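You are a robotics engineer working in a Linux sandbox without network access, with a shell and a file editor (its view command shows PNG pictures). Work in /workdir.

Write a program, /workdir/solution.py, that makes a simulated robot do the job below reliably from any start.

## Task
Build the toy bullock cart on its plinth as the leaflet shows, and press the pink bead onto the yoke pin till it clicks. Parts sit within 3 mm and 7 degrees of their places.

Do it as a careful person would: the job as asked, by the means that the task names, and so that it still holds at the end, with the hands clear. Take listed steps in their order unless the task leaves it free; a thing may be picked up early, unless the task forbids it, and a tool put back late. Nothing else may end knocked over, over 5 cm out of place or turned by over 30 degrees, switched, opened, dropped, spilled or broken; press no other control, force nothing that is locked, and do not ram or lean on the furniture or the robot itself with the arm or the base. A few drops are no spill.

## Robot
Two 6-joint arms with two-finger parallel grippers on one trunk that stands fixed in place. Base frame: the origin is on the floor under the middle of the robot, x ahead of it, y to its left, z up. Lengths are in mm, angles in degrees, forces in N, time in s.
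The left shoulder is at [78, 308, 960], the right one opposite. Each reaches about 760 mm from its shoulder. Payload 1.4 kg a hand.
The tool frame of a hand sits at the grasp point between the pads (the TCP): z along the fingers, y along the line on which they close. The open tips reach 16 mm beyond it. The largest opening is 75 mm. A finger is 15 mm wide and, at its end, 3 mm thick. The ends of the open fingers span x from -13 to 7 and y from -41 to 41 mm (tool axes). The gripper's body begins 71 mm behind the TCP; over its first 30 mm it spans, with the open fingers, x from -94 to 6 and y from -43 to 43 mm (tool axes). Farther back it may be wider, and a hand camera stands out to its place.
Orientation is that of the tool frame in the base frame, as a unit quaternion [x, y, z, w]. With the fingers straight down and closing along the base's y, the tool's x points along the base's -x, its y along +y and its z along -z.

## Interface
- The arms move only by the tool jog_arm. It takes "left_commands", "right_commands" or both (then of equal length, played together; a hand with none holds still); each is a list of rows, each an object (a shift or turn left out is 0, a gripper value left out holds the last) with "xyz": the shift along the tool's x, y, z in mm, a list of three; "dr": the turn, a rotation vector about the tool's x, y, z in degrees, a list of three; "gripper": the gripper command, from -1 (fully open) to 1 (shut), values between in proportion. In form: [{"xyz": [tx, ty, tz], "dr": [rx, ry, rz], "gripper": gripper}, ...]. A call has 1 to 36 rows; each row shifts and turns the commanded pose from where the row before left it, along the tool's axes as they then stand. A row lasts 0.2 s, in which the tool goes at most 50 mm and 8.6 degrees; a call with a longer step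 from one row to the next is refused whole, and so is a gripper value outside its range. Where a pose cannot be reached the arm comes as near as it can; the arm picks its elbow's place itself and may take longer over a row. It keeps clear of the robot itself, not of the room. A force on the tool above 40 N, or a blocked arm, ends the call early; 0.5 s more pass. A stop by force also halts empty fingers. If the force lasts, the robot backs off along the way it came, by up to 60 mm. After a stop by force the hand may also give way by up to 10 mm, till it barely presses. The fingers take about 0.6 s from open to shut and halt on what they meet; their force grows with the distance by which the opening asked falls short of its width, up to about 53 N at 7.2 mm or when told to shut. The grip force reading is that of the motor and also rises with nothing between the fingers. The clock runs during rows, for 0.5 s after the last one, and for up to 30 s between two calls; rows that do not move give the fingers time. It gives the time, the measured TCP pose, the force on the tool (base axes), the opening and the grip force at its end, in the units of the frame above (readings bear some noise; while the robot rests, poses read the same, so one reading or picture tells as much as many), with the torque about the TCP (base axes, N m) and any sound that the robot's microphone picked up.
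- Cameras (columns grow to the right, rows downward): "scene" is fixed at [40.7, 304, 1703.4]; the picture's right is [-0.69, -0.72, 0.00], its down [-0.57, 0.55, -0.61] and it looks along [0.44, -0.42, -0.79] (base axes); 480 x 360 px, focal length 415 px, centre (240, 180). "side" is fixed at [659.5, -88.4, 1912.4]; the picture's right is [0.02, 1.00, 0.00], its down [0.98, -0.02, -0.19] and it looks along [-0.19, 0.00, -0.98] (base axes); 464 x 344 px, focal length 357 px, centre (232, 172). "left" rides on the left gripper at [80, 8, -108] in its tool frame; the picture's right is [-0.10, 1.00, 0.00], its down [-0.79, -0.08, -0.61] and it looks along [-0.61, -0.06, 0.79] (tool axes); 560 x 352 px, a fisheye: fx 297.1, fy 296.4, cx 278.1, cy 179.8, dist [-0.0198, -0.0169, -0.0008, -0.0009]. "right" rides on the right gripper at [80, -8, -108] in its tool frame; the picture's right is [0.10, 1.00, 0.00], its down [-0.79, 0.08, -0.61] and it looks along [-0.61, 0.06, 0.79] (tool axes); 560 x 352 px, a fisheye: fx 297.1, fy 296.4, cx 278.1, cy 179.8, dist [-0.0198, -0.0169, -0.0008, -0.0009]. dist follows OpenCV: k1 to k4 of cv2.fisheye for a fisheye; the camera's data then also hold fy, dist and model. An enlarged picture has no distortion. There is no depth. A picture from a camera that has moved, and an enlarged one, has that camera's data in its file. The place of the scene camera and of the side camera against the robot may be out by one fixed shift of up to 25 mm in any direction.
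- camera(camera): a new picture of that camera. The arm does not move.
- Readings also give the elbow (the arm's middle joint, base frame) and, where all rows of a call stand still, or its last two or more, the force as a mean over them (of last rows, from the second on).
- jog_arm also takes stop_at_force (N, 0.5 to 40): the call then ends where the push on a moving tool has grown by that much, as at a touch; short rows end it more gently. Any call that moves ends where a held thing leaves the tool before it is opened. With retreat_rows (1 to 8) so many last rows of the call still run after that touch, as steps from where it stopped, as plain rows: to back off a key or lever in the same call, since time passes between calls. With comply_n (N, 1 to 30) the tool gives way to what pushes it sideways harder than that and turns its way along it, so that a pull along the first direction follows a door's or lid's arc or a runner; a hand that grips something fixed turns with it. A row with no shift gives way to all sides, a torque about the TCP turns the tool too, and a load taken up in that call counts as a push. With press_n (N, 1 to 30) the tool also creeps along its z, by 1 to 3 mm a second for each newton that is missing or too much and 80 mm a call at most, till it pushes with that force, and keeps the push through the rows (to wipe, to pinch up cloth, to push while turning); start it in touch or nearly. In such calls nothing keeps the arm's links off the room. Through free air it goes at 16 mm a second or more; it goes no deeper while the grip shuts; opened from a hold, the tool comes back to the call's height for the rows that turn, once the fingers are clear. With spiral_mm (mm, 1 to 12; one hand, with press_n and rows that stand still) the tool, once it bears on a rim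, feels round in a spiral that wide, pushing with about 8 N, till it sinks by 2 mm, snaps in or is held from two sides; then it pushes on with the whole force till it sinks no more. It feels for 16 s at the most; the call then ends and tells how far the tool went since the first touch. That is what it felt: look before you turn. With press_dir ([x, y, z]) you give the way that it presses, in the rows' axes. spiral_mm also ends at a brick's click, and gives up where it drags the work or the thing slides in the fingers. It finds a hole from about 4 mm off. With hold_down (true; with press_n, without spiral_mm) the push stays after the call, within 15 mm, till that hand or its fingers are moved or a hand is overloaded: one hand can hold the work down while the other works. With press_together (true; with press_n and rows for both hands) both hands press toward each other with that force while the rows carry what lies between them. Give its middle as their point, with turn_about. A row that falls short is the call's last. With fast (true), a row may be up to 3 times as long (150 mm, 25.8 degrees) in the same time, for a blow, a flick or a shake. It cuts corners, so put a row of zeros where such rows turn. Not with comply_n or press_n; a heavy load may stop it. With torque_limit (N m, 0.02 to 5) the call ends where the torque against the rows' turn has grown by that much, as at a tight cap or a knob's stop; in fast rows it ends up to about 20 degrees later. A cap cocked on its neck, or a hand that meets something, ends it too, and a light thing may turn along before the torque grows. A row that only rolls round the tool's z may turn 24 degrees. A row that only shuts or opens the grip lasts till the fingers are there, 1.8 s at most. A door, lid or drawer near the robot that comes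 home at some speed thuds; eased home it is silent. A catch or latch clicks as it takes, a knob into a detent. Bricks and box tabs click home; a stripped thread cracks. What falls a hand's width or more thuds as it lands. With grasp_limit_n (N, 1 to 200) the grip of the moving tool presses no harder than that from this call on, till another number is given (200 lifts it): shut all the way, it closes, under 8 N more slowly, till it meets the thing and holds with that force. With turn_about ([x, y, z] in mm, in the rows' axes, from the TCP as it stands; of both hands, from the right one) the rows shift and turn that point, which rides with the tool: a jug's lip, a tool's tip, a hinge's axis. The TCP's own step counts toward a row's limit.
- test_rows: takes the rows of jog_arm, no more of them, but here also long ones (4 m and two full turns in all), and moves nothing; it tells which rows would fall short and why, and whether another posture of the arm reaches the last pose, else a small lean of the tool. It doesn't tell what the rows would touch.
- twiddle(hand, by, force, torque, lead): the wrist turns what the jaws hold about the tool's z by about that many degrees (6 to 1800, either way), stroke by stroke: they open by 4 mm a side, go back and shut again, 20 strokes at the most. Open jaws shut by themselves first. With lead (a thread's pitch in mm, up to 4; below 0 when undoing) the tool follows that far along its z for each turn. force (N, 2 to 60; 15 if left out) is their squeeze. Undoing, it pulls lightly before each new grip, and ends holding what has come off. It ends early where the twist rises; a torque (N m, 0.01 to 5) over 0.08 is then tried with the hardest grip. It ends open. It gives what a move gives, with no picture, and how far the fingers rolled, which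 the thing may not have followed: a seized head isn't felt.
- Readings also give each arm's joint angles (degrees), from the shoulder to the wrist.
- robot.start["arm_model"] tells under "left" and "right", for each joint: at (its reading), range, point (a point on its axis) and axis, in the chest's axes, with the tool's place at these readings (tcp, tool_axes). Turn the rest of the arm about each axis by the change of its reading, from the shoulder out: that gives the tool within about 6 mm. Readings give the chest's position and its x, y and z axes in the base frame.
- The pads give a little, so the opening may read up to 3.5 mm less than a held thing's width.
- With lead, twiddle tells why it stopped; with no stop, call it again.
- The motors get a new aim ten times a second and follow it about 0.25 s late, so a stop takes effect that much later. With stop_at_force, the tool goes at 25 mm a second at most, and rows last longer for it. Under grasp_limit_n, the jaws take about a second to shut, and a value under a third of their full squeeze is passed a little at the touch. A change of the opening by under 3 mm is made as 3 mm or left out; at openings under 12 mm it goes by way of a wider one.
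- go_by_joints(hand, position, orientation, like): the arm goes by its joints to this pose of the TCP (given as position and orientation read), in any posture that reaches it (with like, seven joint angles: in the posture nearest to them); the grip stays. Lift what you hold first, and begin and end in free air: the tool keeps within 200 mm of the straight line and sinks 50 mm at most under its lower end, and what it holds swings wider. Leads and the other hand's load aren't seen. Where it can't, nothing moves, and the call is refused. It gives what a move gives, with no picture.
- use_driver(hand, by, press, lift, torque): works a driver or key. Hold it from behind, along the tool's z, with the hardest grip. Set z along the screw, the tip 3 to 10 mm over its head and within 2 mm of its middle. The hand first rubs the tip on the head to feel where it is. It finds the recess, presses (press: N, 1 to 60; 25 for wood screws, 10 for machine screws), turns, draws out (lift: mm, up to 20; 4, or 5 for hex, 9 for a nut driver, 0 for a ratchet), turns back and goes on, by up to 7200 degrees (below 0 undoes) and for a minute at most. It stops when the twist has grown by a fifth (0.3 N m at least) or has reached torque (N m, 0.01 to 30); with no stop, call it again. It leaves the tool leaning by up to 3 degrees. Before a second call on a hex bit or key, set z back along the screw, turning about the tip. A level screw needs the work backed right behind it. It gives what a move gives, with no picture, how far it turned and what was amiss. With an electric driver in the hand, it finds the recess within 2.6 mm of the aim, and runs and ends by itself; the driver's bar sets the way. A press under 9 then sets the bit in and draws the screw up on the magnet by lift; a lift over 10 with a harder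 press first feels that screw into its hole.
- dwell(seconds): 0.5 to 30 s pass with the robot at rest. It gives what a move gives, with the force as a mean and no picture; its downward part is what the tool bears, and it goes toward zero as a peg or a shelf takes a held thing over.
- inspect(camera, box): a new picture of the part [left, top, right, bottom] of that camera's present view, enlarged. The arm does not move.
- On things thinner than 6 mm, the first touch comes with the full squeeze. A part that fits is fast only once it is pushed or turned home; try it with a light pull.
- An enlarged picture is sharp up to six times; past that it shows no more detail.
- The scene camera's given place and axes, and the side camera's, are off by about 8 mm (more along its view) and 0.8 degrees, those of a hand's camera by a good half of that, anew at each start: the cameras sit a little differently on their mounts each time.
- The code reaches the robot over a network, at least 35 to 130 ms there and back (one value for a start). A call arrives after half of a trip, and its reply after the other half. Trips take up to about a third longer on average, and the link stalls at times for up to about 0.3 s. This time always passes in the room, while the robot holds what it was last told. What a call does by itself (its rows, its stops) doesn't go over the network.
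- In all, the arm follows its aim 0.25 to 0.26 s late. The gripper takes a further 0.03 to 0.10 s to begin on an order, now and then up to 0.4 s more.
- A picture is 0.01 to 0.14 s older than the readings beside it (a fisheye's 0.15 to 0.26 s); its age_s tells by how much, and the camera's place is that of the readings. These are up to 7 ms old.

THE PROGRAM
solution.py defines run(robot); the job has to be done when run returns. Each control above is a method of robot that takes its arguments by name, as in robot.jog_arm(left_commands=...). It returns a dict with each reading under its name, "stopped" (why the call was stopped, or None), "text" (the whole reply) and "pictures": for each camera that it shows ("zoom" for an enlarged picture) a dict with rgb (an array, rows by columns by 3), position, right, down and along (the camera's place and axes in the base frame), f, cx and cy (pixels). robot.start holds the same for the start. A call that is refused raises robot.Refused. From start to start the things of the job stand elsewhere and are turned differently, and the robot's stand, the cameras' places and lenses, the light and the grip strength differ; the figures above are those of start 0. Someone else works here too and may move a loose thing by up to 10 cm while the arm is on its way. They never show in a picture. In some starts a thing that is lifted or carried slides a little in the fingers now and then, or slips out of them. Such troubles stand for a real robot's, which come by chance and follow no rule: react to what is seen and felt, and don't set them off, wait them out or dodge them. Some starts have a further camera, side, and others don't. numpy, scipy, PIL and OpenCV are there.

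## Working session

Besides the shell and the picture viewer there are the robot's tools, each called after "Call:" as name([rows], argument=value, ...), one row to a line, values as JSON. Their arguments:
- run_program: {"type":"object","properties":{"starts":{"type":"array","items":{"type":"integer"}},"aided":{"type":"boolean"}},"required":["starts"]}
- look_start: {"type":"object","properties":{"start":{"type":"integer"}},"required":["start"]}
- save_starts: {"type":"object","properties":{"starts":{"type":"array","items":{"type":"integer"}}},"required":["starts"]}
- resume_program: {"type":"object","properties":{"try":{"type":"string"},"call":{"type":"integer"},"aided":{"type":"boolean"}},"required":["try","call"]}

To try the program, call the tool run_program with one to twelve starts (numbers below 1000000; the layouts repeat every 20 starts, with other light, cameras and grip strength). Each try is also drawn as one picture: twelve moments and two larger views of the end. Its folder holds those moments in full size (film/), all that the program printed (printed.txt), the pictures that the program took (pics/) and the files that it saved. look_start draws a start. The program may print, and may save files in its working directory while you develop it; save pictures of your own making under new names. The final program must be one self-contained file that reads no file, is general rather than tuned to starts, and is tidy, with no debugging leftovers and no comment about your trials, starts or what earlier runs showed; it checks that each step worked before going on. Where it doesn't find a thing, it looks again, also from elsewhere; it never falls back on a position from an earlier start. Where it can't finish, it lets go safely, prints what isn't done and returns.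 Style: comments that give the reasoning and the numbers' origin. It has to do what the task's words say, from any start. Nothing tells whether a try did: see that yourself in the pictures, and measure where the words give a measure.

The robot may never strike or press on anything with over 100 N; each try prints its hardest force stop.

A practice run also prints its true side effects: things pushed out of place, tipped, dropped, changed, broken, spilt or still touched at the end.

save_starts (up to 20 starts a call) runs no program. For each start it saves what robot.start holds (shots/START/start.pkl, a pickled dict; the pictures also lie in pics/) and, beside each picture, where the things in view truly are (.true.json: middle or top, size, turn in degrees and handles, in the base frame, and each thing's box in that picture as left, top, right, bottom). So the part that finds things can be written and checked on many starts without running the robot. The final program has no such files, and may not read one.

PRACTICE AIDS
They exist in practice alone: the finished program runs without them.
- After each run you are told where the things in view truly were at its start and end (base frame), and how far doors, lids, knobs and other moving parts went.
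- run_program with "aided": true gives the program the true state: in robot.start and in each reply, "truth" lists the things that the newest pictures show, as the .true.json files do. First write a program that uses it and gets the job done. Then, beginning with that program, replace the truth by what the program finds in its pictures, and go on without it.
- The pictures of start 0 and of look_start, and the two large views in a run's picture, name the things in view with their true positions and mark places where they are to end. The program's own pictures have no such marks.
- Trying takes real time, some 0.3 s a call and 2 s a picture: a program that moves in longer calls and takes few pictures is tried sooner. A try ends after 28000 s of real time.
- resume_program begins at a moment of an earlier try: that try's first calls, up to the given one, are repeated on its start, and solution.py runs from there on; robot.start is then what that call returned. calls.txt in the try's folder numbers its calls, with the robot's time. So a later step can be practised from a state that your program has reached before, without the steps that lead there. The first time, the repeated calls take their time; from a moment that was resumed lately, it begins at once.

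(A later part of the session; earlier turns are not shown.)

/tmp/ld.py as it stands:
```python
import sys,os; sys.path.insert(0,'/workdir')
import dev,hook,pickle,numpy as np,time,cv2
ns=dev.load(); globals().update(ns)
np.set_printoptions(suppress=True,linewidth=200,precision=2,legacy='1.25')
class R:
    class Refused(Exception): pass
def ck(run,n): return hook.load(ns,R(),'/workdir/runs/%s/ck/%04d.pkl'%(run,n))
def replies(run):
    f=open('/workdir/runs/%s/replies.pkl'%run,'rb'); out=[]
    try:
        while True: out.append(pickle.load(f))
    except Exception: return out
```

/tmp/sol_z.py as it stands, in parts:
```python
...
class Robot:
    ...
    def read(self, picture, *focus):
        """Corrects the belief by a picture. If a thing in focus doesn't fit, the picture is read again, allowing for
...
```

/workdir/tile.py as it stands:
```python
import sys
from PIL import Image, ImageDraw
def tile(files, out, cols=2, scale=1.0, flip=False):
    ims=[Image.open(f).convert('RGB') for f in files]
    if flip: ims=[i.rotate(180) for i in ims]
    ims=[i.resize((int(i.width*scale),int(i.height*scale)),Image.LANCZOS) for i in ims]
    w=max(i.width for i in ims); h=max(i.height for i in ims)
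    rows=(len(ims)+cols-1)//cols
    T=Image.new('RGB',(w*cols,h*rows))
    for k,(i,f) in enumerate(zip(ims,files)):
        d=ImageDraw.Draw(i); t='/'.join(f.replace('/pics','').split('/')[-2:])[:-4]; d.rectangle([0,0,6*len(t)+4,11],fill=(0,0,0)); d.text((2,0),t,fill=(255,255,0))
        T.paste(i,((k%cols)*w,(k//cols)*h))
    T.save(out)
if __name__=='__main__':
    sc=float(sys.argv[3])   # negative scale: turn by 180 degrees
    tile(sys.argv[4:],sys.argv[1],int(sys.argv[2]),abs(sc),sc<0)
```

```bash
cd /workdir; sed -n '112,152p' runs/027_start9/log.txt | cut -c1-230; ls runs/027_start9/o | tail -n 20; python - <<'E'
exec(open('/tmp/ld.py').read())
R=replies('027_start9')
for i in range(118,156):
    n,k,r=R[i]
    if n=='jog_arm': print(i,[ (a,len(b)) for a,b in k.items()],r['left_position'],r['left_ft_force'],r['left_grip_width'],r['left_joint angles'],r['stopped'])
E
```

```text
[103 211/252]       trim [[-4.2, -2.9, -9.5], [-4.4, -2.6, -10.3]] [0.   0.   0.58 0.   0.71 0.  ] False
[104 212/253]       trim [[-1.6, -0.3, -5.0], [-1.8, -0.0, -5.3]] [ 0. -0.  0.  0.  0.  0.] True
[105 212/254]     look right j0 bed 0.63 yoke 0.79
[105 212/254]    miss [[-1.47, 1.87, 21.75], [-1.47, 2.02, 22.06]] was [[-1.4, 0.7, 21.6], [-1.4, 1.0, 21.9]] [ 0.2  0.4 -0.2] sd [0.29 0.32 0.41]
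[106 212/256]     look left j1 bed 0.54 yoke 0.78
[106 212/256]    miss [[-2.0, 1.79, 22.11], [-2.0, 2.03, 21.71]] was [[-1.5, 1.9, 21.7], [-1.5, 2.0, 22.1]] [ 0.6 -0.6 -0.3] sd [0.76 1.02 1.39]
[107 215/257]    views 15 [(12.6, [0.0, -0.83, -0.56]), (12.8, [0.22, -0.8, -0.56]), (13.2, [0.26, -0.95, -0.2])] took [ 0.   -0.83 -0.56]
[108 215/259]     look left j0 bed 0.55 yoke 0.71
[108 215/259]    miss [[-2.55, 1.27, 22.89], [-2.55, 1.84, 22.83]] was [[-2.5, 1.6, 22.6], [-2.5, 1.8, 22.2]] [ 0.2 -0.1 -0.8] sd [0.64 0.89 0.86]
[108 215/259]       trim [[-2.7, -0.4, -6.4], [-3.0, 0.0, -6.3]] [0.   0.   0.01 0.   0.76 0.  ] False
[109 216/260]       trim [[-1.6, -1.1, -6.6], [-1.9, -0.7, -6.4]] [ 0.    0.    0.    0.    0.45 -0.29] False
[110 218/261]       trim [[-1.2, -2.8, -6.9], [-1.4, -2.6, -6.8]] [ 0.01  0.    0.    0.27  0.   -0.38] False
[111 219/262]       trim [[-1.0, -1.1, -6.9], [-0.9, -1.2, -6.6]] [0. 0. 0. 0. 0. 0.] True
[112 221/264]    stabbed [[-0.94, -1.21, 4.12], [-0.92, -1.22, 2.85]] lag [ 0.   0.6  1.4 -1.1 -0.  -0.1]
[113 221/265]     look right j0 bed 0.65 yoke 0.84
[113 221/265]    miss [[0.34, 1.12, 3.54], [0.35, 0.39, 3.52]] was [[-0.5, 0.0, 4.9], [-0.5, 0.0, 4.5]] [-0.2 -0.   1. ] sd [0.59 0.37 0.72]
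[114 221/266]     look left j0 bed 0.63 yoke 0.76
[114 221/266]    miss [[-0.13, 0.39, 2.81], [-0.13, 0.03, 2.83]] was [[0.3, 1.1, 3.5], [0.3, 0.4, 3.5]] [0.3 0.  0.5] sd [0.26 0.33 0.34]
[115 228/273]    wiggled [[-0.32, 0.81, -1.27], [-0.32, 0.92, -1.53]]
[116 228/274]     look right j0 bed 0.67 yoke 0.83
[116 228/274]    miss [[0.38, 1.2, 0.45], [0.39, 0.88, 0.03]] was [[-0.3, 1.1, 0.5], [-0.3, 1.2, 0.2]] [-0.1 -0.6  0.5] sd [0.61 0.38 0.72]
[117 228/276]     look left j0 bed 0.63 yoke 0.80
[117 228/276]    miss [[-0.02, 0.73, -0.27], [-0.02, 0.74, -0.65]] was [[0.4, 1.2, 0.5], [0.4, 0.9, 0.0]] [ 0.8 -0.5 -0. ] sd [0.26 0.34 0.34]
[120 232/279]     look right j0 bed 0.73 yoke 0.83
[120 232/279]    miss [[-0.01, 0.29, 0.06], [-0.01, 0.15, 0.18]] was [[-0.0, -0.0, 0.0], [0.0, 0.0, -0.0]] [-0.5  0.2  0.2] sd [0.36 0.31 0.6 ]
[121 232/280]     look left j0 bed 0.63 yoke 0.82
[121 232/280]    miss [[-0.11, 0.22, -0.04], [-0.11, 0.21, 0.08]] was [[-0.0, 0.3, 0.1], [-0.0, 0.2, 0.2]] [0.7 0.2 0. ] sd [0.24 0.24 0.32]
[121 232/280] CHECKPOINT 121 2
[121 232/284] pick bead left cost 21.2 direct w 15.1 at [293. 303. 761.] z [ 0.37 -0.29 -0.88] grasp [12. -3. 15.] q [  4.   6. 161.  -8. -20.  71.]
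[124 249/292]       held up [-11.7   1.9  15.4 -31.6  26.6  86.9]
[125 252/294] TROUBLE something holds the left arm up
[125 252/294] CHECKPOINT 125 2
[125 252/298] pick bead left cost 19.2 direct w 15.1 at [293. 303. 761.] z [ 0.37 -0.29 -0.88] grasp [12. -3. 15.] q [  4.   6. 161.  -6. -19.  75.]
[127 265/306]     look left j0 bead 0.60
[127 265/307]     find bead True (array([297., 300., 749.]), array([-0.34,  0.93,  0.09])) ['729 0.62 159', '720 0.61 159']
[129 269/310]     look left j0 bead 0.63
[129 269/310]       trim [[-7.4, 3.2, -9.4]] [ 0.    2.57  0.   -0.32  1.01  0.  ] False
[130 270/311]       nudge blocked [-0.3  1.8  0.5 -0.5  0.9 -0.1]
[132 271/313]     look left j0 bead 0.56
[132 271/313]       trim [[-7.7, 4.5, -9.9]] [ 0.    2.66  0.   -0.3   1.47  0.  ] False
[133 273/314]       nudge blocked [ 0.1  1.8  0.8 -1.3  1.1  0.1]
0105.jpg
0106.jpg
0108.jpg
0113.jpg
0114.jpg
0116.jpg
0117.jpg
0120.jpg
0121.jpg
0127.jpg
0129.jpg
0132.jpg
0135.jpg
0141.jpg
0143.jpg
0145.jpg
0147.jpg
0150.jpg
0153.jpg
0159.jpg
118 [('right_commands', 3)] [301.1, 274.1, 911.4] [-1.1, -2.0, 0.6] 74.5 [-35.8, 35.9, 0.0, 127.8, 75.8, 30.6, 58.3] None
119 [('right_commands', 7)] [301.2, 274.2, 911.4] [-0.2, -1.7, 1.2] 74.5 [-35.8, 35.9, 0.0, 127.8, 75.8, 30.6, 58.3] None
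122 [('right_commands', 28)] [301.4, 274.5, 911.4] [-1.3, -1.7, 0.7] 74.5 [-35.9, 35.9, 0.0, 127.8, 75.9, 30.5, 58.3] None
123 [('left_commands', 36)] [255.3, 261.5, 915.6] [2.8, 3.5, 0.5] 29.1 [-25.1, -10.2, 0.0, 140.2, 48.5, 45.8, 3.3] None
124 [('left_commands', 3)] [255.1, 233.7, 916.1] [2.1, 4.1, 0.4] 29.1 [-20.5, -12.2, 0.0, 144.6, 42.1, 41.4, 10.9] None
125 [('left_commands', 13)] [328.2, 322.5, 978.8] [0.8, -0.3, -1.2] 29.1 [-41.4, -18.5, 0.0, 147.5, 34.8, 34.4, 109.6] None
126 [('left_commands', 36)] [277.9, 311.6, 805.2] [0.7, 2.2, 2.1] 29.1 [-9.0, -9.5, 0.0, 158.5, 13.9, 68.0, -77.9] None
128 [('left_commands', 10)] [299.4, 295.9, 765.1] [-1.9, 1.2, 2.3] 29.1 [1.5, 7.0, 0.0, 157.1, -2.1, 76.7, -70.6] None
130 [('left_commands', 4)] [299.8, 297.0, 763.7] [-3.5, -0.4, 3.2] 29.1 [1.2, 7.6, 0.0, 156.6, -1.9, 76.7, -70.7] None
131 [('left_commands', 1)] [301.3, 296.0, 765.7] [-1.9, -1.3, -4.9] 29.1 [1.1, 7.4, 0.0, 156.1, -1.0, 76.3, -70.7] None
133 [('left_commands', 4)] [300.8, 296.7, 764.1] [-2.9, -0.6, 3.6] 29.1 [1.2, 8.1, 0.0, 155.3, 0.0, 76.5, -70.6] None
134 [('left_commands', 1)] [301.8, 295.5, 766.1] [-0.8, 0.2, -3.7] 29.1 [1.1, 7.9, 0.0, 154.9, 0.6, 76.1, -70.6] None
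136 [('left_commands', 4)] [301.6, 297.7, 765.1] [-2.5, -2.3, 5.2] 29.1 [-0.1, 8.6, 0.0, 153.8, 2.2, 75.1, -70.6] None
137 [('left_commands', 1)] [302.6, 296.2, 766.1] [-2.0, -1.6, -3.0] 29.1 [-0.1, 8.6, 0.0, 153.4, 2.8, 74.6, -70.6] None
138 [('left_commands', 3)] [307.7, 295.6, 768.6] [-0.8, -0.3, -2.3] 38.1 [0.0, 8.5, 0.0, 152.7, 2.9, 74.5, -70.6] None
139 [('left_commands', 7)] [304.6, 308.1, 818.7] [0.0, -0.9, -3.3] 38.1 [-4.2, -5.4, 0.0, 150.3, 18.3, 72.4, -74.6] None
140 [('left_commands', 7)] [343.2, 151.4, 926.2] [0.3, 1.0, -2.1] 75.0 [18.1, -8.3, 0.0, 129.8, 34.7, 57.1, -86.1] None
142 [('left_commands', 8)] [298.3, 285.8, 800.8] [-0.6, -1.4, 2.4] 75.0 [14.2, 10.3, 0.0, 138.7, 33.0, 90.2, -87.8] None
144 [('left_commands', 8)] [299.2, 336.9, 797.0] [-1.2, -0.8, 1.6] 28.8 [-18.5, 17.7, 0.0, 130.7, 45.5, 62.4, -112.6] None
146 [('left_commands', 9)] [296.4, 308.1, 772.7] [-3.6, 7.9, 19.5] 28.3 [-13.5, 20.3, 0.0, 135.2, 35.8, 59.7, -105.0] None
148 [('left_commands', 4)] [297.3, 308.1, 773.3] [-4.5, 7.5, 20.5] 28.3 [-12.9, 20.9, 0.0, 134.1, 37.0, 60.5, -104.5] None
149 [('left_commands', 1)] [296.9, 308.4, 773.6] [-0.6, 1.7, 7.0] 28.6 [-12.9, 20.8, 0.0, 134.2, 37.0, 60.6, -104.4] None
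151 [('left_commands', 3)] [297.6, 308.1, 773.8] [-1.5, 6.8, 18.1] 28.3 [-12.5, 21.7, 0.0, 132.8, 38.5, 61.0, -104.3] None
152 [('left_commands', 1)] [297.2, 308.3, 774.0] [-0.5, 1.8, 7.5] 28.6 [-12.5, 21.6, 0.0, 132.7, 38.7, 61.1, -104.2] None
154 [('left_commands', 3)] [298.0, 308.1, 774.3] [-3.4, 6.3, 20.0] 28.3 [-12.0, 22.2, 0.0, 131.8, 39.6, 61.7, -103.9] None
155 [('left_commands', 1)] [297.6, 308.3, 774.7] [-2.3, 0.7, 4.3] 28.6 [-12.0, 22.2, 0.0, 131.8, 39.9, 61.7, -103.8] None
```

```bash
cd /workdir; python tile.py v/a.png 3 1 runs/027_start9/o/0127.jpg runs/027_start9/o/0129.jpg runs/027_start9/o/0135.jpg runs/027_start9/o/0143.jpg runs/027_start9/o/0145.jpg runs/027_start9/o/0147.jpg; python - <<'E'
exec(open('/tmp/ld.py').read())
R=replies('027_start9')
for i in (122,123,124,125):
    print(i,R[i][2]['text'][-700:] if i in (123,124) else '')
for i in (127,143,159):
    print([ (t['name'],t.get('middle'),t.get('size')) for t in R[i][2].get('truth',[]) if 'bead' in t['name'] or 'tray' in t['name']])
E
```

```text
122 
123 t_joint angles: [-25.1, -10.2, 0.0, 140.2, 48.5, 45.8, 3.3]
left_elbow: [36.0, 289.1, 1220.0]
left hand out of reach, approached as far as the arm can: row 16 (row 16: the arm would meet the robot's body; short by 2.0 mm and 4.0 degrees)
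right_position: [120.3, -528.5, 1033.2]
right_orientation: [0.607, 0.79, -0.046, 0.073]
right_ft_force: [1.1, -2.3, 1.7]
right_moment: [-0.07, -0.02, -0.05]
right_grip_width: 30.8
right_finger_force: 0.0
right_joint angles: [-75.8, -6.1, 0.0, 97.2, 78.9, 89.0, -0.6]
right_elbow: [58.1, -291.9, 1222.9]
left joints allow a turn about the tool's z of: [0.0, -130.0]
chest position: [0.1, 0.1, 960.0]
chest axes: [[1.0, 0.0, 0.0], [0.0, 1.0, 0.0], [0.0, 0.0, 1.0]]
124 orce: [2.11, 3.54, 0.18]
left_moment: [0.11, 0.08, -0.01]
left_grip_width: 29.1
left_finger_force: 0.0
left_joint angles: [-20.5, -12.2, 0.0, 144.6, 42.1, 41.4, 10.9]
left_elbow: [27.0, 288.0, 1217.9]
right_position: [120.3, -528.4, 1033.2]
right_orientation: [0.607, 0.79, -0.046, 0.073]
right_ft_force: [1.6, -2.4, 2.1]
right_mean force: [1.15, -2.81, 2.02]
right_moment: [-0.05, 0.08, -0.05]
right_grip_width: 30.8
right_finger_force: 0.0
right_joint angles: [-75.8, -6.1, 0.0, 97.2, 78.9, 89.0, -0.6]
right_elbow: [58.1, -291.9, 1222.9]
left joints allow a turn about the tool's z of: [0.0, -110.0]
chest position: [0.1, 0.1, 960.0]
chest axes: [[1.0, 0.0, 0.0], [0.0, 1.0, 0.0], [0.0, 0.0, 1.0]]
125 
[]
[]
[]
```

View /workdir/v/a.png

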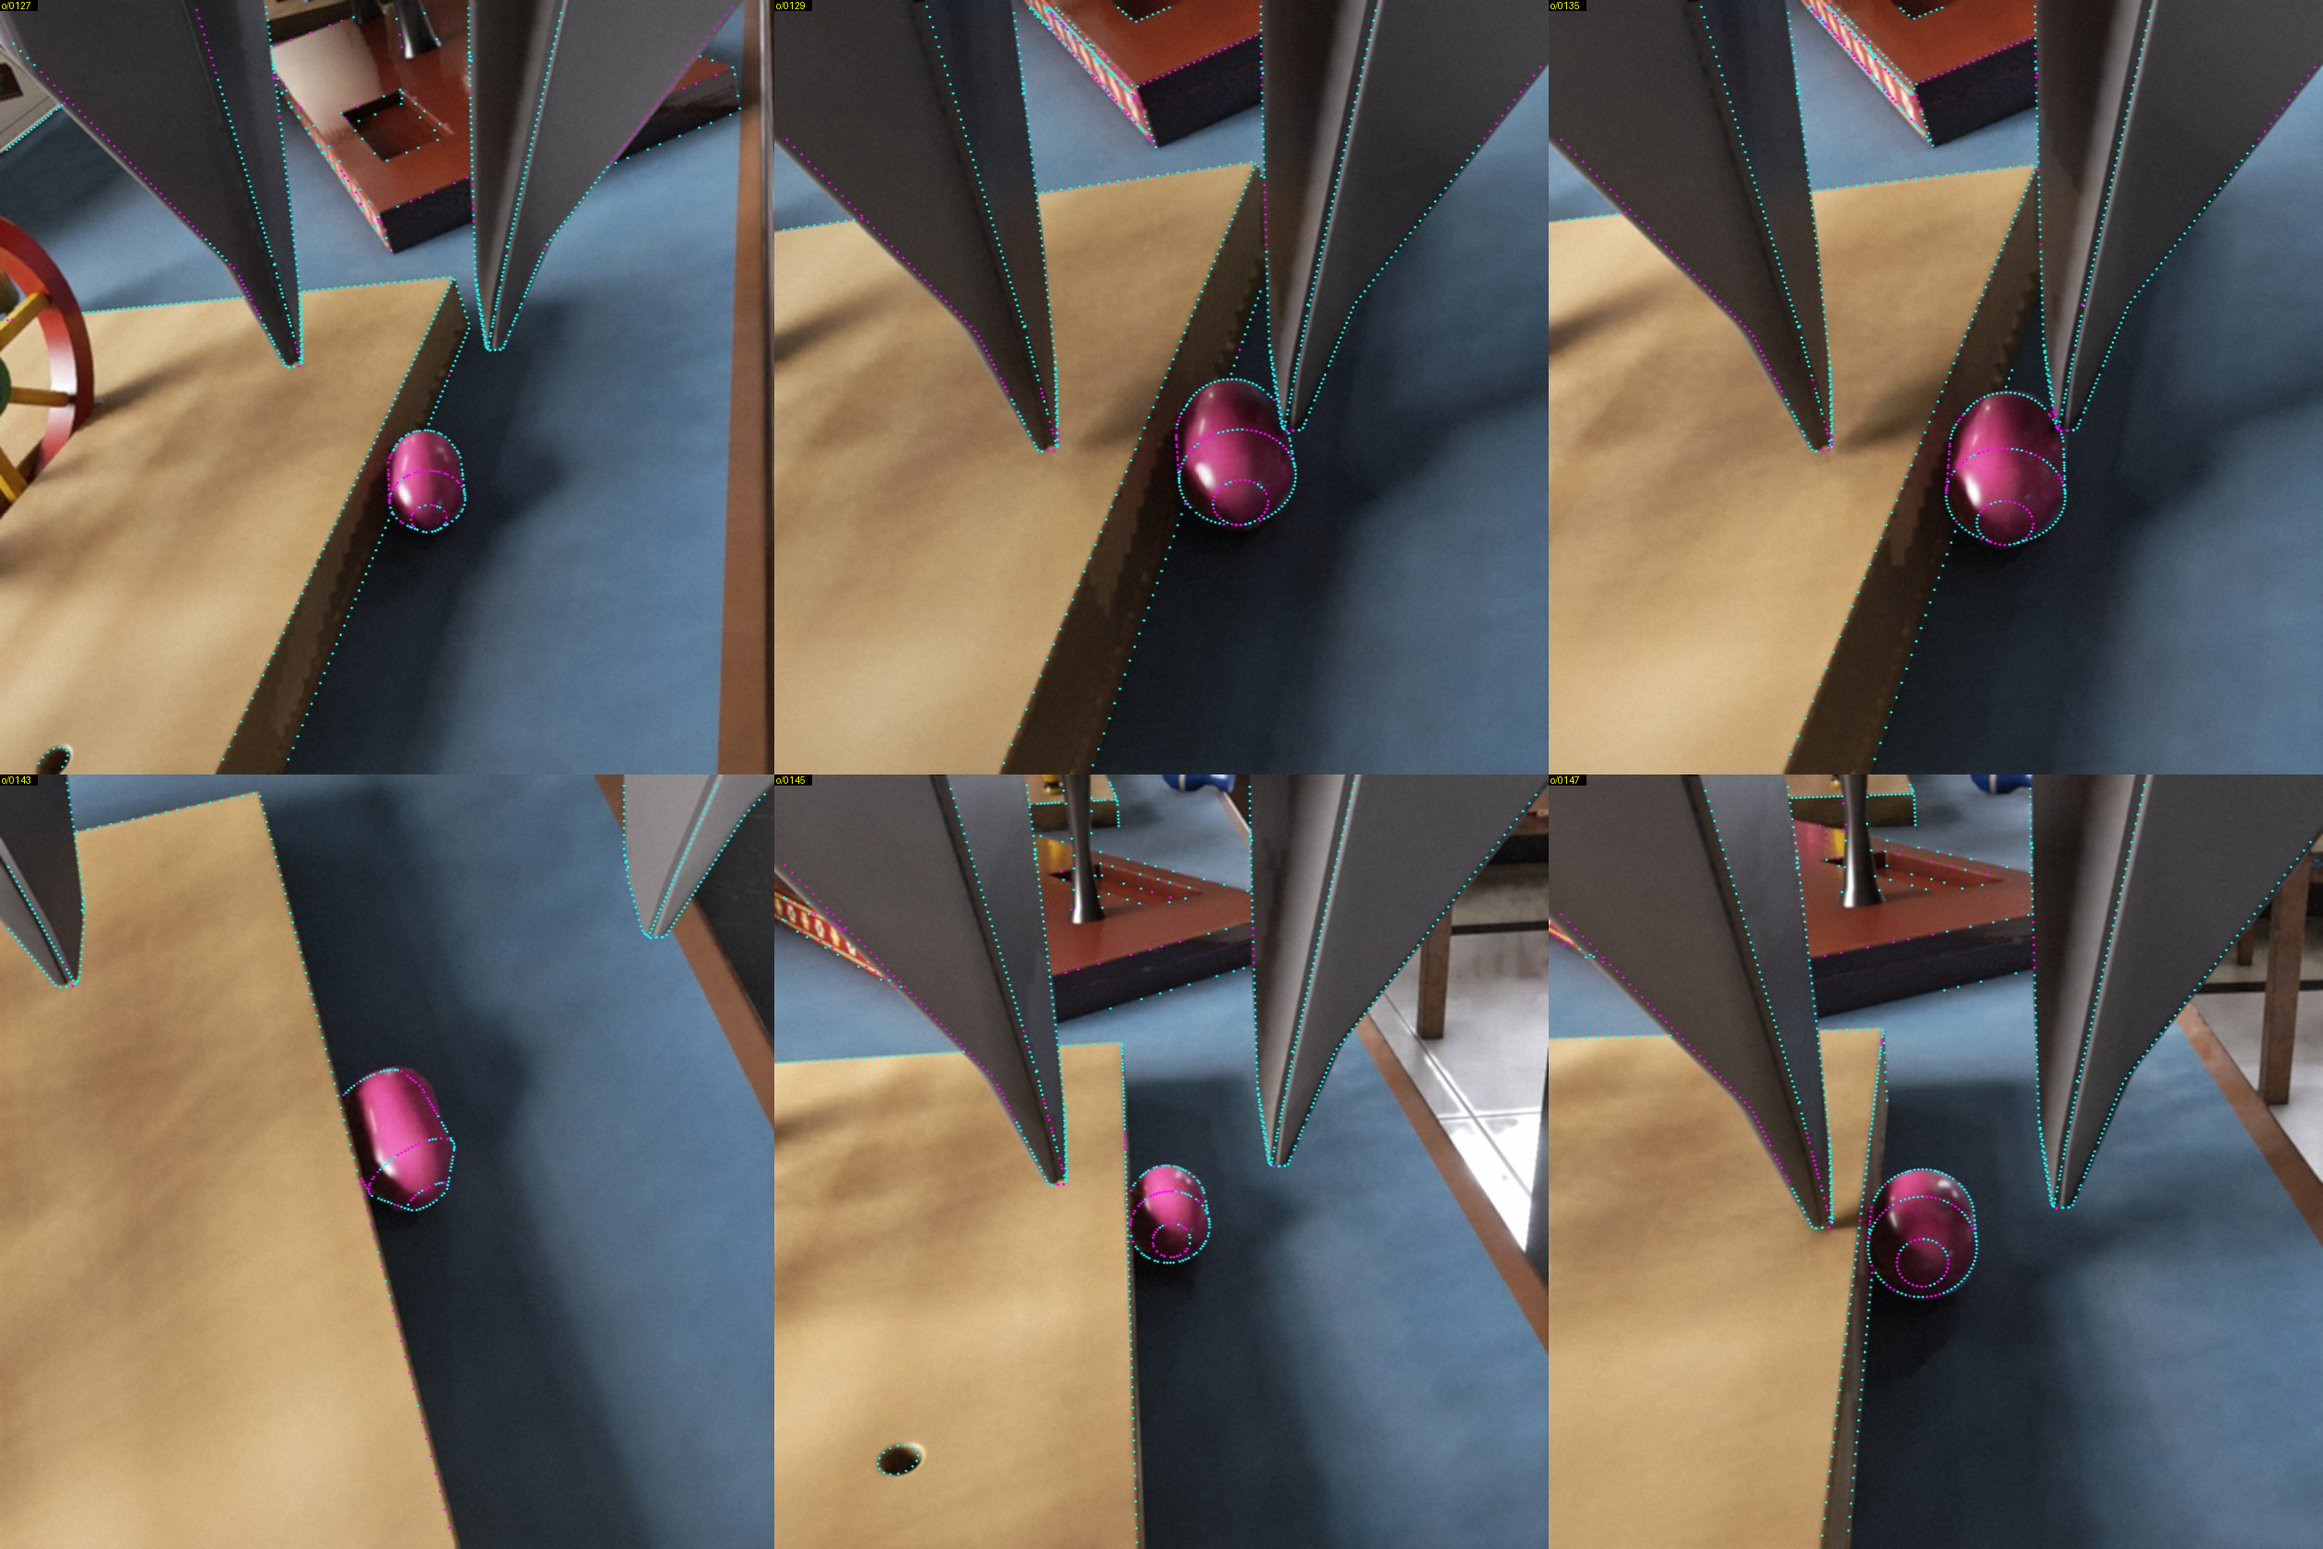

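```bash
cd /workdir; cat src/g_plan.py
```

```text
# ---------------------------------------------------------------- planning grasps and ways

class Grasps:
    """All ways to hold a kind of part: tool poses in its frame (grasps, symmetric copies), widths and costs."""

    def __init__(self, kind):
        points, found = kind.shape.points, []
        for point, closing, cost in kind.pinches:
            for side in (1, -1)[:1 if kind.round else 2]:
                across = along(side * np.array(closing), point) @ turn(X, 90 * DEG)
                x, y, z = carry(inverse(across), points).T
                spans = abs(y[np.hypot(x, z) < (7 if cost >= BY_EDGES else 4)])
                width = 2 * spans[spans < max(15, spans.min() + 3)].max()
                near = points[abs(y) > width / 2 - 0.5]
                for angle, depth in itertools.product(range(0, 360, 12), (3, 8, 11.5, 13.5)):
                    tool = across @ turn(Y, angle * DEG) @ shift(0, 0, -depth)
                    if self.fits(carry(inverse(tool), near), width) and carry(inverse(tool), kind.shape.extremes)[:, 2].min() > -62:
                        found.append((tool, width, cost + 0.8 * (depth / 11.5) ** 6, depth))
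        tools, self.widths, self.costs, self.depths = map(np.array, zip(*found))
        self.tools = kind.copies @ tools[:, None]

    @staticmethod
    def fits(points, width):
        """Whether fingers that close to that width meet the part nowhere but at the pinch."""
        x, y, z = points.T
        back, front, inner, outer = finger_spans(z)
        gap = abs(y) - width / 2
        return not np.any((z < 17.5) & (x > back - 1.5) & (x < front + 1.5) & (gap > inner + 0.7) & (gap < outer + 8))


def cover_hand():
    """Balls (x, y, z, radius, finger) that cover the hand, with margins that grow away from the fingertips."""
    balls, z = [], 14.0
    while z > -70:
        back, front, _, outer = finger_spans(z)
        radius = max(2, 0.5 * outer)
        balls += [(x, side * (outer - radius), z, radius + 0.5 + 0.05 * (16 - z), side) for side in (1, -1)
                  for x in np.linspace(back + radius, front - radius, int((front - back) / radius / 1.9) + 1)]
        z -= 1.7 * radius
    balls += [(x, y, -83, 19, 0) for x in (-84, -57, -30, -3) for y in (-39, -13, 13, 39)]
    balls += [(-44, 0, z, 38, 0) for z in (-110, -135)] + [(-44, 0, -166, 54, 0)]
    balls += [(x, 0, -119, 17, 0) for x in (10, 32, 54)] + [(x, y, -114, 21, 0) for x in (72, 84) for y in (-6, 6)]
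    return np.array(balls)


HAND_BALLS = cover_hand()
CHEST_FRONT, CHEST_TOP, FOREARM_RADIUS, BACK_OFF = 125, 965, 55, 45        # the last: how far from a grasp the open hand waits


def hand_balls(tools, openings):
    return carry(tools, HAND_BALLS[:, :3] + np.asarray(openings)[..., None, None] / 2 * HAND_BALLS[:, 4:] * Y)


def forearm_balls(side, joints):
    elbow, wrist = (pose[:, None, :3, 3] for pose in link_poses(side, joints)[1:3])
    return wrist + np.linspace(0, 1, 6)[:, None] * (elbow - wrist)


def arm_balls(side, joints, openings):
    """Centres and radii of the balls of the hand and the forearm, in each of these postures."""
    return (np.hstack([hand_balls(link_poses(side, joints)[-1], openings), forearm_balls(side, joints)]),
            np.r_[HAND_BALLS[:, 3], np.full(6, FOREARM_RADIUS)])


class Room:
    """Tells how far an arm stays from the things on the table, from the table and from the robot's chest."""

    FAR = 30

    def __init__(self, world, without=None):
        things = [thing for thing in world.scenery if isinstance(thing, Thing) and not thing.rides_on(without)]
        self.world, self.points = world, np.vstack([np.zeros((1, 3))] + [carry(thing.pose(), thing.shape.points) for thing in things])
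        # The larger a ball, the thinner the cloud of points that will do for it.
        self.trees = [cKDTree(self.points[np.unique(self.points // size @ (1, 1e4, 1e8), return_index=True)[1]], balanced_tree=False)
                      for size in (1, 3, 8)]

    def gaps(self, centres, radii, far=FAR):
        gaps = np.minimum(centres[..., 2] - TABLE_TOP, np.maximum(centres[..., 0] - CHEST_FRONT, centres[..., 2] - CHEST_TOP))
        gaps, classes = np.minimum((gaps - radii).min(1), far), np.digitize(radii, (8, 25))
        for size in np.unique(classes)[::-1]:
            these, clear = classes == size, gaps > -5
            distances = self.trees[size].query(centres[clear][:, these], distance_upper_bound=radii[these].max() + far)[0]
            gaps[clear] = np.minimum(gaps[clear], (distances - radii[these]).min(1))
        return gaps

    def arm_gaps(self, hand, joints, openings):
        return self.gaps(*arm_balls(hand.side, joints, openings))

    def crowding(self, tools, openings, lift, graze=1.5, exact=True):
        """The cost of tight room for the hand at each of these poses: the open hand comes or goes along its z, the part
        along the lift. The arm is soft, so it may graze things by a little. If not exact, only the ground counts."""
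        centres, radii = hand_balls(tools, openings), HAND_BALLS[:, 3]
        back, costs = -BACK_OFF * tools[:, None, :3, 2], np.zeros(len(tools))
        for move, weight, few in ((0 * back, 4, 1), (0.3 * back, 1, 3), (back, 1, 5), (0 * back + lift, 1, 3))[:4 if exact else 1]:
            keep, these = np.isfinite(costs), (radii > 10) | (np.arange(len(radii)) % few == 0)
            moved = centres[keep][:, these] + move[keep]
            gaps = self.gaps(moved, radii[these], 8) if exact else (moved[..., 2] - self.world.ground(moved) - radii[these]).min(1, initial=8)
            costs[keep] += np.where(gaps > -graze, weight * (np.exp(-gaps / 3) - np.exp(-8 / 3)), np.inf)
        return costs

    def costs(self, hands, tools, openings, station, **options):
        """The cost, by hand and pose, of taking or leaving a part with the tool at these poses."""
        costs = np.array([awkwardness(hand, tools, station.lift(), station.upright) for hand in hands])
        for hand, own in zip(hands, costs):
            these = np.flatnonzero(np.isfinite(own))
            own[these[self.gaps(forearm_balls(hand.side, hand.joints_for(tools[these])), np.full(6, FOREARM_RADIUS), 1) < 0]] = np.inf
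        these = np.isfinite(costs).any(0)
        costs[:, these] += self.crowding(tools[these], openings[these], station.lift(), **options)
        return costs


def awkwardness(hand, tools, lift, upright):
    """The cost of the tool's lean, and of the arm's postures as it comes to each of these poses and leaves it."""
    lifts, costs = np.broadcast_to(lift, tools.shape[:-2] + (3,)), strain(hand.joints_for(tools))
    these = np.isfinite(costs) & (tools[..., 2, 2] < 0.1)
    tools, costs[~these] = tools[these], np.inf
    ends = strain(hand.joints_for(np.array([tools @ shift(-BACK_OFF * Z), shift(lifts[these]) @ tools])))
    costs[these] = np.maximum(costs[these], ends.max(0)) + upright * (angle_between(tools[:, :3, 2], -Z) / (45 * DEG)) ** 2
    return costs


def outside_cart(points):
    """How far points (in the plinth's frame) lie outside the plinth and the lanes along which the wheels come."""
    flat = points[..., :2]
    return np.minimum((abs(flat) - PLINTH_HALF).max(-1), (abs(flat - (BED_X, 0)) - (22, 105)).max(-1))


class Station:
    """A pose in which a part rests: on the ground (no base), or fitted to a base along its own z, that deep.
    The tips are the points of the part that go in first; unless given, the end of a peg. It goes in askew by the
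    pose so named; upright tells how much it matters that the tool is."""

    def __init__(self, base, local, depth=0.0, tips=None, play=0.4, askew=np.eye(4), upright=1):
        self.base, self.local, self.depth, self.play, self.askew, self.upright = base, local, depth, play, askew, upright
        self.tips = np.array([-depth * Z] if tips is None else tips, float)

    def pose(self):
        return self.local if self.base is None else self.base.pose() @ self.local

    def way_out(self):
        return Z if self.base is None else self.pose()[:3, 2]

    def mouths(self):
        """Where the tips are as they first touch."""
        return carry(self.pose(), self.tips + self.depth * Z)

    def lift(self):
        return (self.depth + 22) * self.way_out()

    def copy_for(self, part):
        """The symmetric copy of this pose that the part is nearest to."""
        poses = inverse(self.pose() @ part.kind.copies) @ part.pose()
        return part.kind.copies[np.argmax(np.trace(poses, axis1=1, axis2=2))]

    def misfit(self, part):
        """The part's pose relative to its place."""
        return inverse(self.pose()) @ part.pose() @ inverse(self.copy_for(part))

    def miss(self, part):
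        """Where its tips are, from their places and along the station's axes."""
        return carry(self.misfit(part), self.tips) - self.tips

    def tilt(self, part, wanted=np.eye(4)):
        misfit = inverse(wanted) @ self.misfit(part)
        return angle_between(misfit[:3, 2], Z) if part.kind.round else np.linalg.norm(rotvec(misfit))

    def holds(self, part):
        """Whether the part sits here, with some margin to the 3 mm and 7 degrees that are allowed."""
        miss = self.miss(part)
        return abs(miss[:, 2]).max() < 2.3 and np.linalg.norm(miss[:, :2], axis=1).max() < 2.2 + self.play and self.tilt(part) < 6 * DEG

    def engages(self, part):
        """Whether the part has at least begun to go in."""
        miss = self.miss(part)
        return (np.all((miss[:, 2] > -4) & (miss[:, 2] < self.depth - 3)) and self.tilt(part) < 14 * DEG
                and np.linalg.norm(miss[:, :2], axis=1).max() < 2.6 + self.play)

    def assume(self, part, height, doubt):
        """Takes the part to be in here, that high (give or take the doubt) and turned about its axis as it was."""
        misfit, axis = self.misfit(part), abs(self.local[:3, 2])
        local = self.local @ shift(height * Z) @ turn(Z, np.arctan2(misfit[1, 0], misfit[0, 0])) @ self.copy_for(part)
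        tilt = min(2.5, 150 * self.play / part.shape.reach)
        part.put(self.base, local, tilt + axis * (4 if part.kind.round else 0.5), self.play + axis * (doubt - self.play))


class Route:
    """The cheapest way to bring a part to one of its goals, if need be by putting it down and taking it anew."""

    REGRASP = 7

    def __init__(self, world, hands, part, goals, spare):
        self.world, self.hands, self.part, self.goals, self.spare = world, hands, part, goals, spare
        self.room = Room(world, part)
        if part.kind.grasps is None:
            part.kind.grasps = Grasps(part.kind)
        if goals is None:       # anywhere out of the way
            spots = self.spots(part.kind.steady_turns)
            self.goals = goals = spots[::len(spots) // 17 + 1]
            if not goals:
                raise Trouble(f'there is no room to put the {part.name} down')
        self.grasps, self.stations = part.kind.grasps, list(goals)
        self.tables, self.exact = [self.table(goal, True).min(-1) for goal in goals], set(range(len(goals)))

    def opening(self, width, station):
        """Fingers that leave a fitted part open less than those that come for a loose one."""
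        return np.clip(width + (5 if station.depth and station in self.goals else self.spare), 13, OPEN)

    def table(self, station, exact):
        """Costs by hand, grasp and symmetric copy."""
        tools, shape = (station.pose() @ self.grasps.tools).reshape(-1, 4, 4), self.grasps.tools.shape[:2]
        openings = self.opening(np.repeat(self.grasps.widths, shape[1]), station)
        return self.room.costs(self.hands, tools, openings, station, exact=exact).reshape(2, *shape) + self.grasps.costs[:, None] / 2

    def spots(self, turns):
        """Free, level places within easy reach, with the part turned in these ways; and the free holes made for it."""
        world, shape, cell = self.world, self.part.shape, 5
        if self.part.large:
            return [Station(None, pose) for pose in world.plinth_stops]
        grid = np.stack(np.meshgrid(np.arange(150, 800, cell), np.arange(-750, 750, cell), 0.0, indexing='ij'), -1)[:, :, 0]
        grid[..., 2] = levels = world.ground(grid)
        clear = world.on_table(grid, (22, 45)) & (levels == cv2.erode(levels, None))
        for pose in world.plinth.pose(), world.plinth_place:
            clear &= outside_cart(carry(inverse(pose), grid)) > 8

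        def cells(points):
            return tuple(np.moveaxis(np.clip(np.round((points - grid[0, 0])[..., :2] / cell), 0, np.array(levels.shape) - 1), -1, 0).astype(int))

        points = self.room.trees[1].data
        clear[cells(points[points[:, 2] > levels[cells(points)] + 3])] = False
        room = cell * cv2.distanceTransform(np.uint8(clear), cv2.DIST_L2, 5)
        places, turns = grid[::2, ::2][room[::2, ::2] > 8], turns @ shift(-shape.middle)
        handy = abs(np.hypot(places[:, 0] - 60, abs(places[:, 1]) - 300) - 420)
        places, handy = places[handy < 200], handy[handy < 200]
        outlines = carry(turns, shape.points[(steps(40, 1) * len(shape.points)).astype(int)])
        free = np.array([room[cells(places[:, None] + outline)].min(1) for outline in outlines])
        worth = np.where(free.max(0) > 8, np.minimum(free, 50).mean(0) - 0.2 * handy, -np.inf)
        stations = [Station(tray, pose, -shape.points[:, 2].min()) for tray, pose in self.part.homes
                    if self.part not in world.racked
                    and self.room.trees[0].query(carry(tray.pose() @ pose, 20 * Z))[0] > 14]
        for side in (1, 1, 1, -1, -1, -1, -1, 0, 0):        # some for each hand, some between them
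            here = np.where(side * places[:, 1] > 0 if side else abs(places[:, 1]) < 220, worth, -np.inf)
            if here.max(initial=-np.inf) > -np.inf:
                best = here.argmax()
                worth[np.linalg.norm(places - places[best], axis=1) < 70] = -np.inf
                stations += [Station(None, pose) for pose in world.settle(shape, shift(places[best]) @ turns[free[:, best] > 8])]
        return stations

    def best(self, first_costs):
        """The number of the best next station and the whole cost, given what it costs to get to each station."""
        totals = first_costs(True)
        if totals[:len(self.goals)].min() < self.REGRASP + 2:
            return totals[:len(self.goals)].argmin(), totals[:len(self.goals)].min()
        if len(self.stations) == len(self.goals):
            self.stations += self.spots(self.part.kind.steady_turns)
            self.tables += [self.table(station, False).min(-1) for station in self.stations[len(self.goals):]]
        while True:
            tables = np.array(self.tables)
            to_go = np.where(np.arange(len(tables)) < len(self.goals), 0, np.inf)
            for _ in range(3):
                holding = (tables + to_go[:, None, None]).min(0)
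                to_go = np.minimum(to_go, (tables + holding).min((1, 2)) + self.REGRASP)
            totals = first_costs(False) + to_go
            chain = [totals.argmin()]
            while chain[-1] >= len(self.goals) and len(chain) < 4:
                chain.append(np.argmin((tables[chain[-1]] + tables).min((1, 2)) + to_go + np.isin(range(len(tables)), chain) * 99))
            if self.exact.issuperset(chain) or totals.min() == np.inf:
                return chain[0], totals.min()
            for number in set(chain) - self.exact:
                self.tables[number] = self.table(self.stations[number], True).min(-1)
                self.exact.add(number)

    def pick(self, station):
        """The hand, the grasp's width and its tool pose (in the part's frame) to take the part from where it rests.
        A grasp that has been used before has evidently not done the job, so others are preferred."""
        table = self.table(station, True)
        for hand, grasp in self.part.grips:
            changes = inverse(grasp) @ self.grasps.tools
            distances = np.linalg.norm(changes[..., :3, 3], axis=-1) / 12 + np.linalg.norm(changes[..., :3, :3] - np.eye(3), axis=(2, 3))
            table[self.hands.index(hand)] += 3 * np.exp(-distances.min(1, keepdims=True) / 0.6)
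        number, cost = self.best(lambda _: (table.min(-1) + np.array(self.tables)).min((1, 2)))
        if cost == np.inf:
            return None
        hand, grasp, copy = np.unravel_index(np.argmin(table + self.tables[number][..., None]), table.shape)
        self.cost, self.next = cost, self.stations[number]
        return self.hands[hand], self.grasps.widths[grasp], self.grasps.tools[grasp, copy]

    def put(self, hand):
        """The next station for the part as it really sits in the hand, and the symmetric copy to go for."""
        tools, known, self.room = self.part.kind.copies @ inverse(self.part.local), {}, Room(self.world, self.part)

        def costs(number):
            station, exact = self.stations[number], number in self.exact
            if (number, exact) not in known:
                openings = np.full(len(tools), self.opening(hand.width + 1, station))
                known[number, exact] = self.room.costs([hand], station.pose() @ tools, openings, station, graze=4, exact=exact)[0]
            return known[number, exact]

        number, cost = self.best(lambda _: np.array([costs(number).min() for number in range(len(self.stations))]))
        if cost < np.inf:
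            return self.stations[number], self.part.kind.copies[costs(number).argmin()]
        # It is held so awkwardly that it can only be let go just above a free place, however it may then fall.
        for station in self.spots(turn(Z, np.arange(-60, 61, 30) * DEG) @ frame(self.part.pose()[:3, :3])):
            for height in (0, 6, 14) * (not station.depth):
                tool = shift(height * Z) @ station.pose() @ inverse(self.part.local)
                if self.room.costs([hand], tool[None], np.array([hand.width + 8]), station, graze=4)[0, 0] < np.inf:
                    return Station(None, shift(height * Z) @ station.pose()), np.eye(4)
        raise Trouble(f'there is no place for the {self.part.name} as it is held')
```

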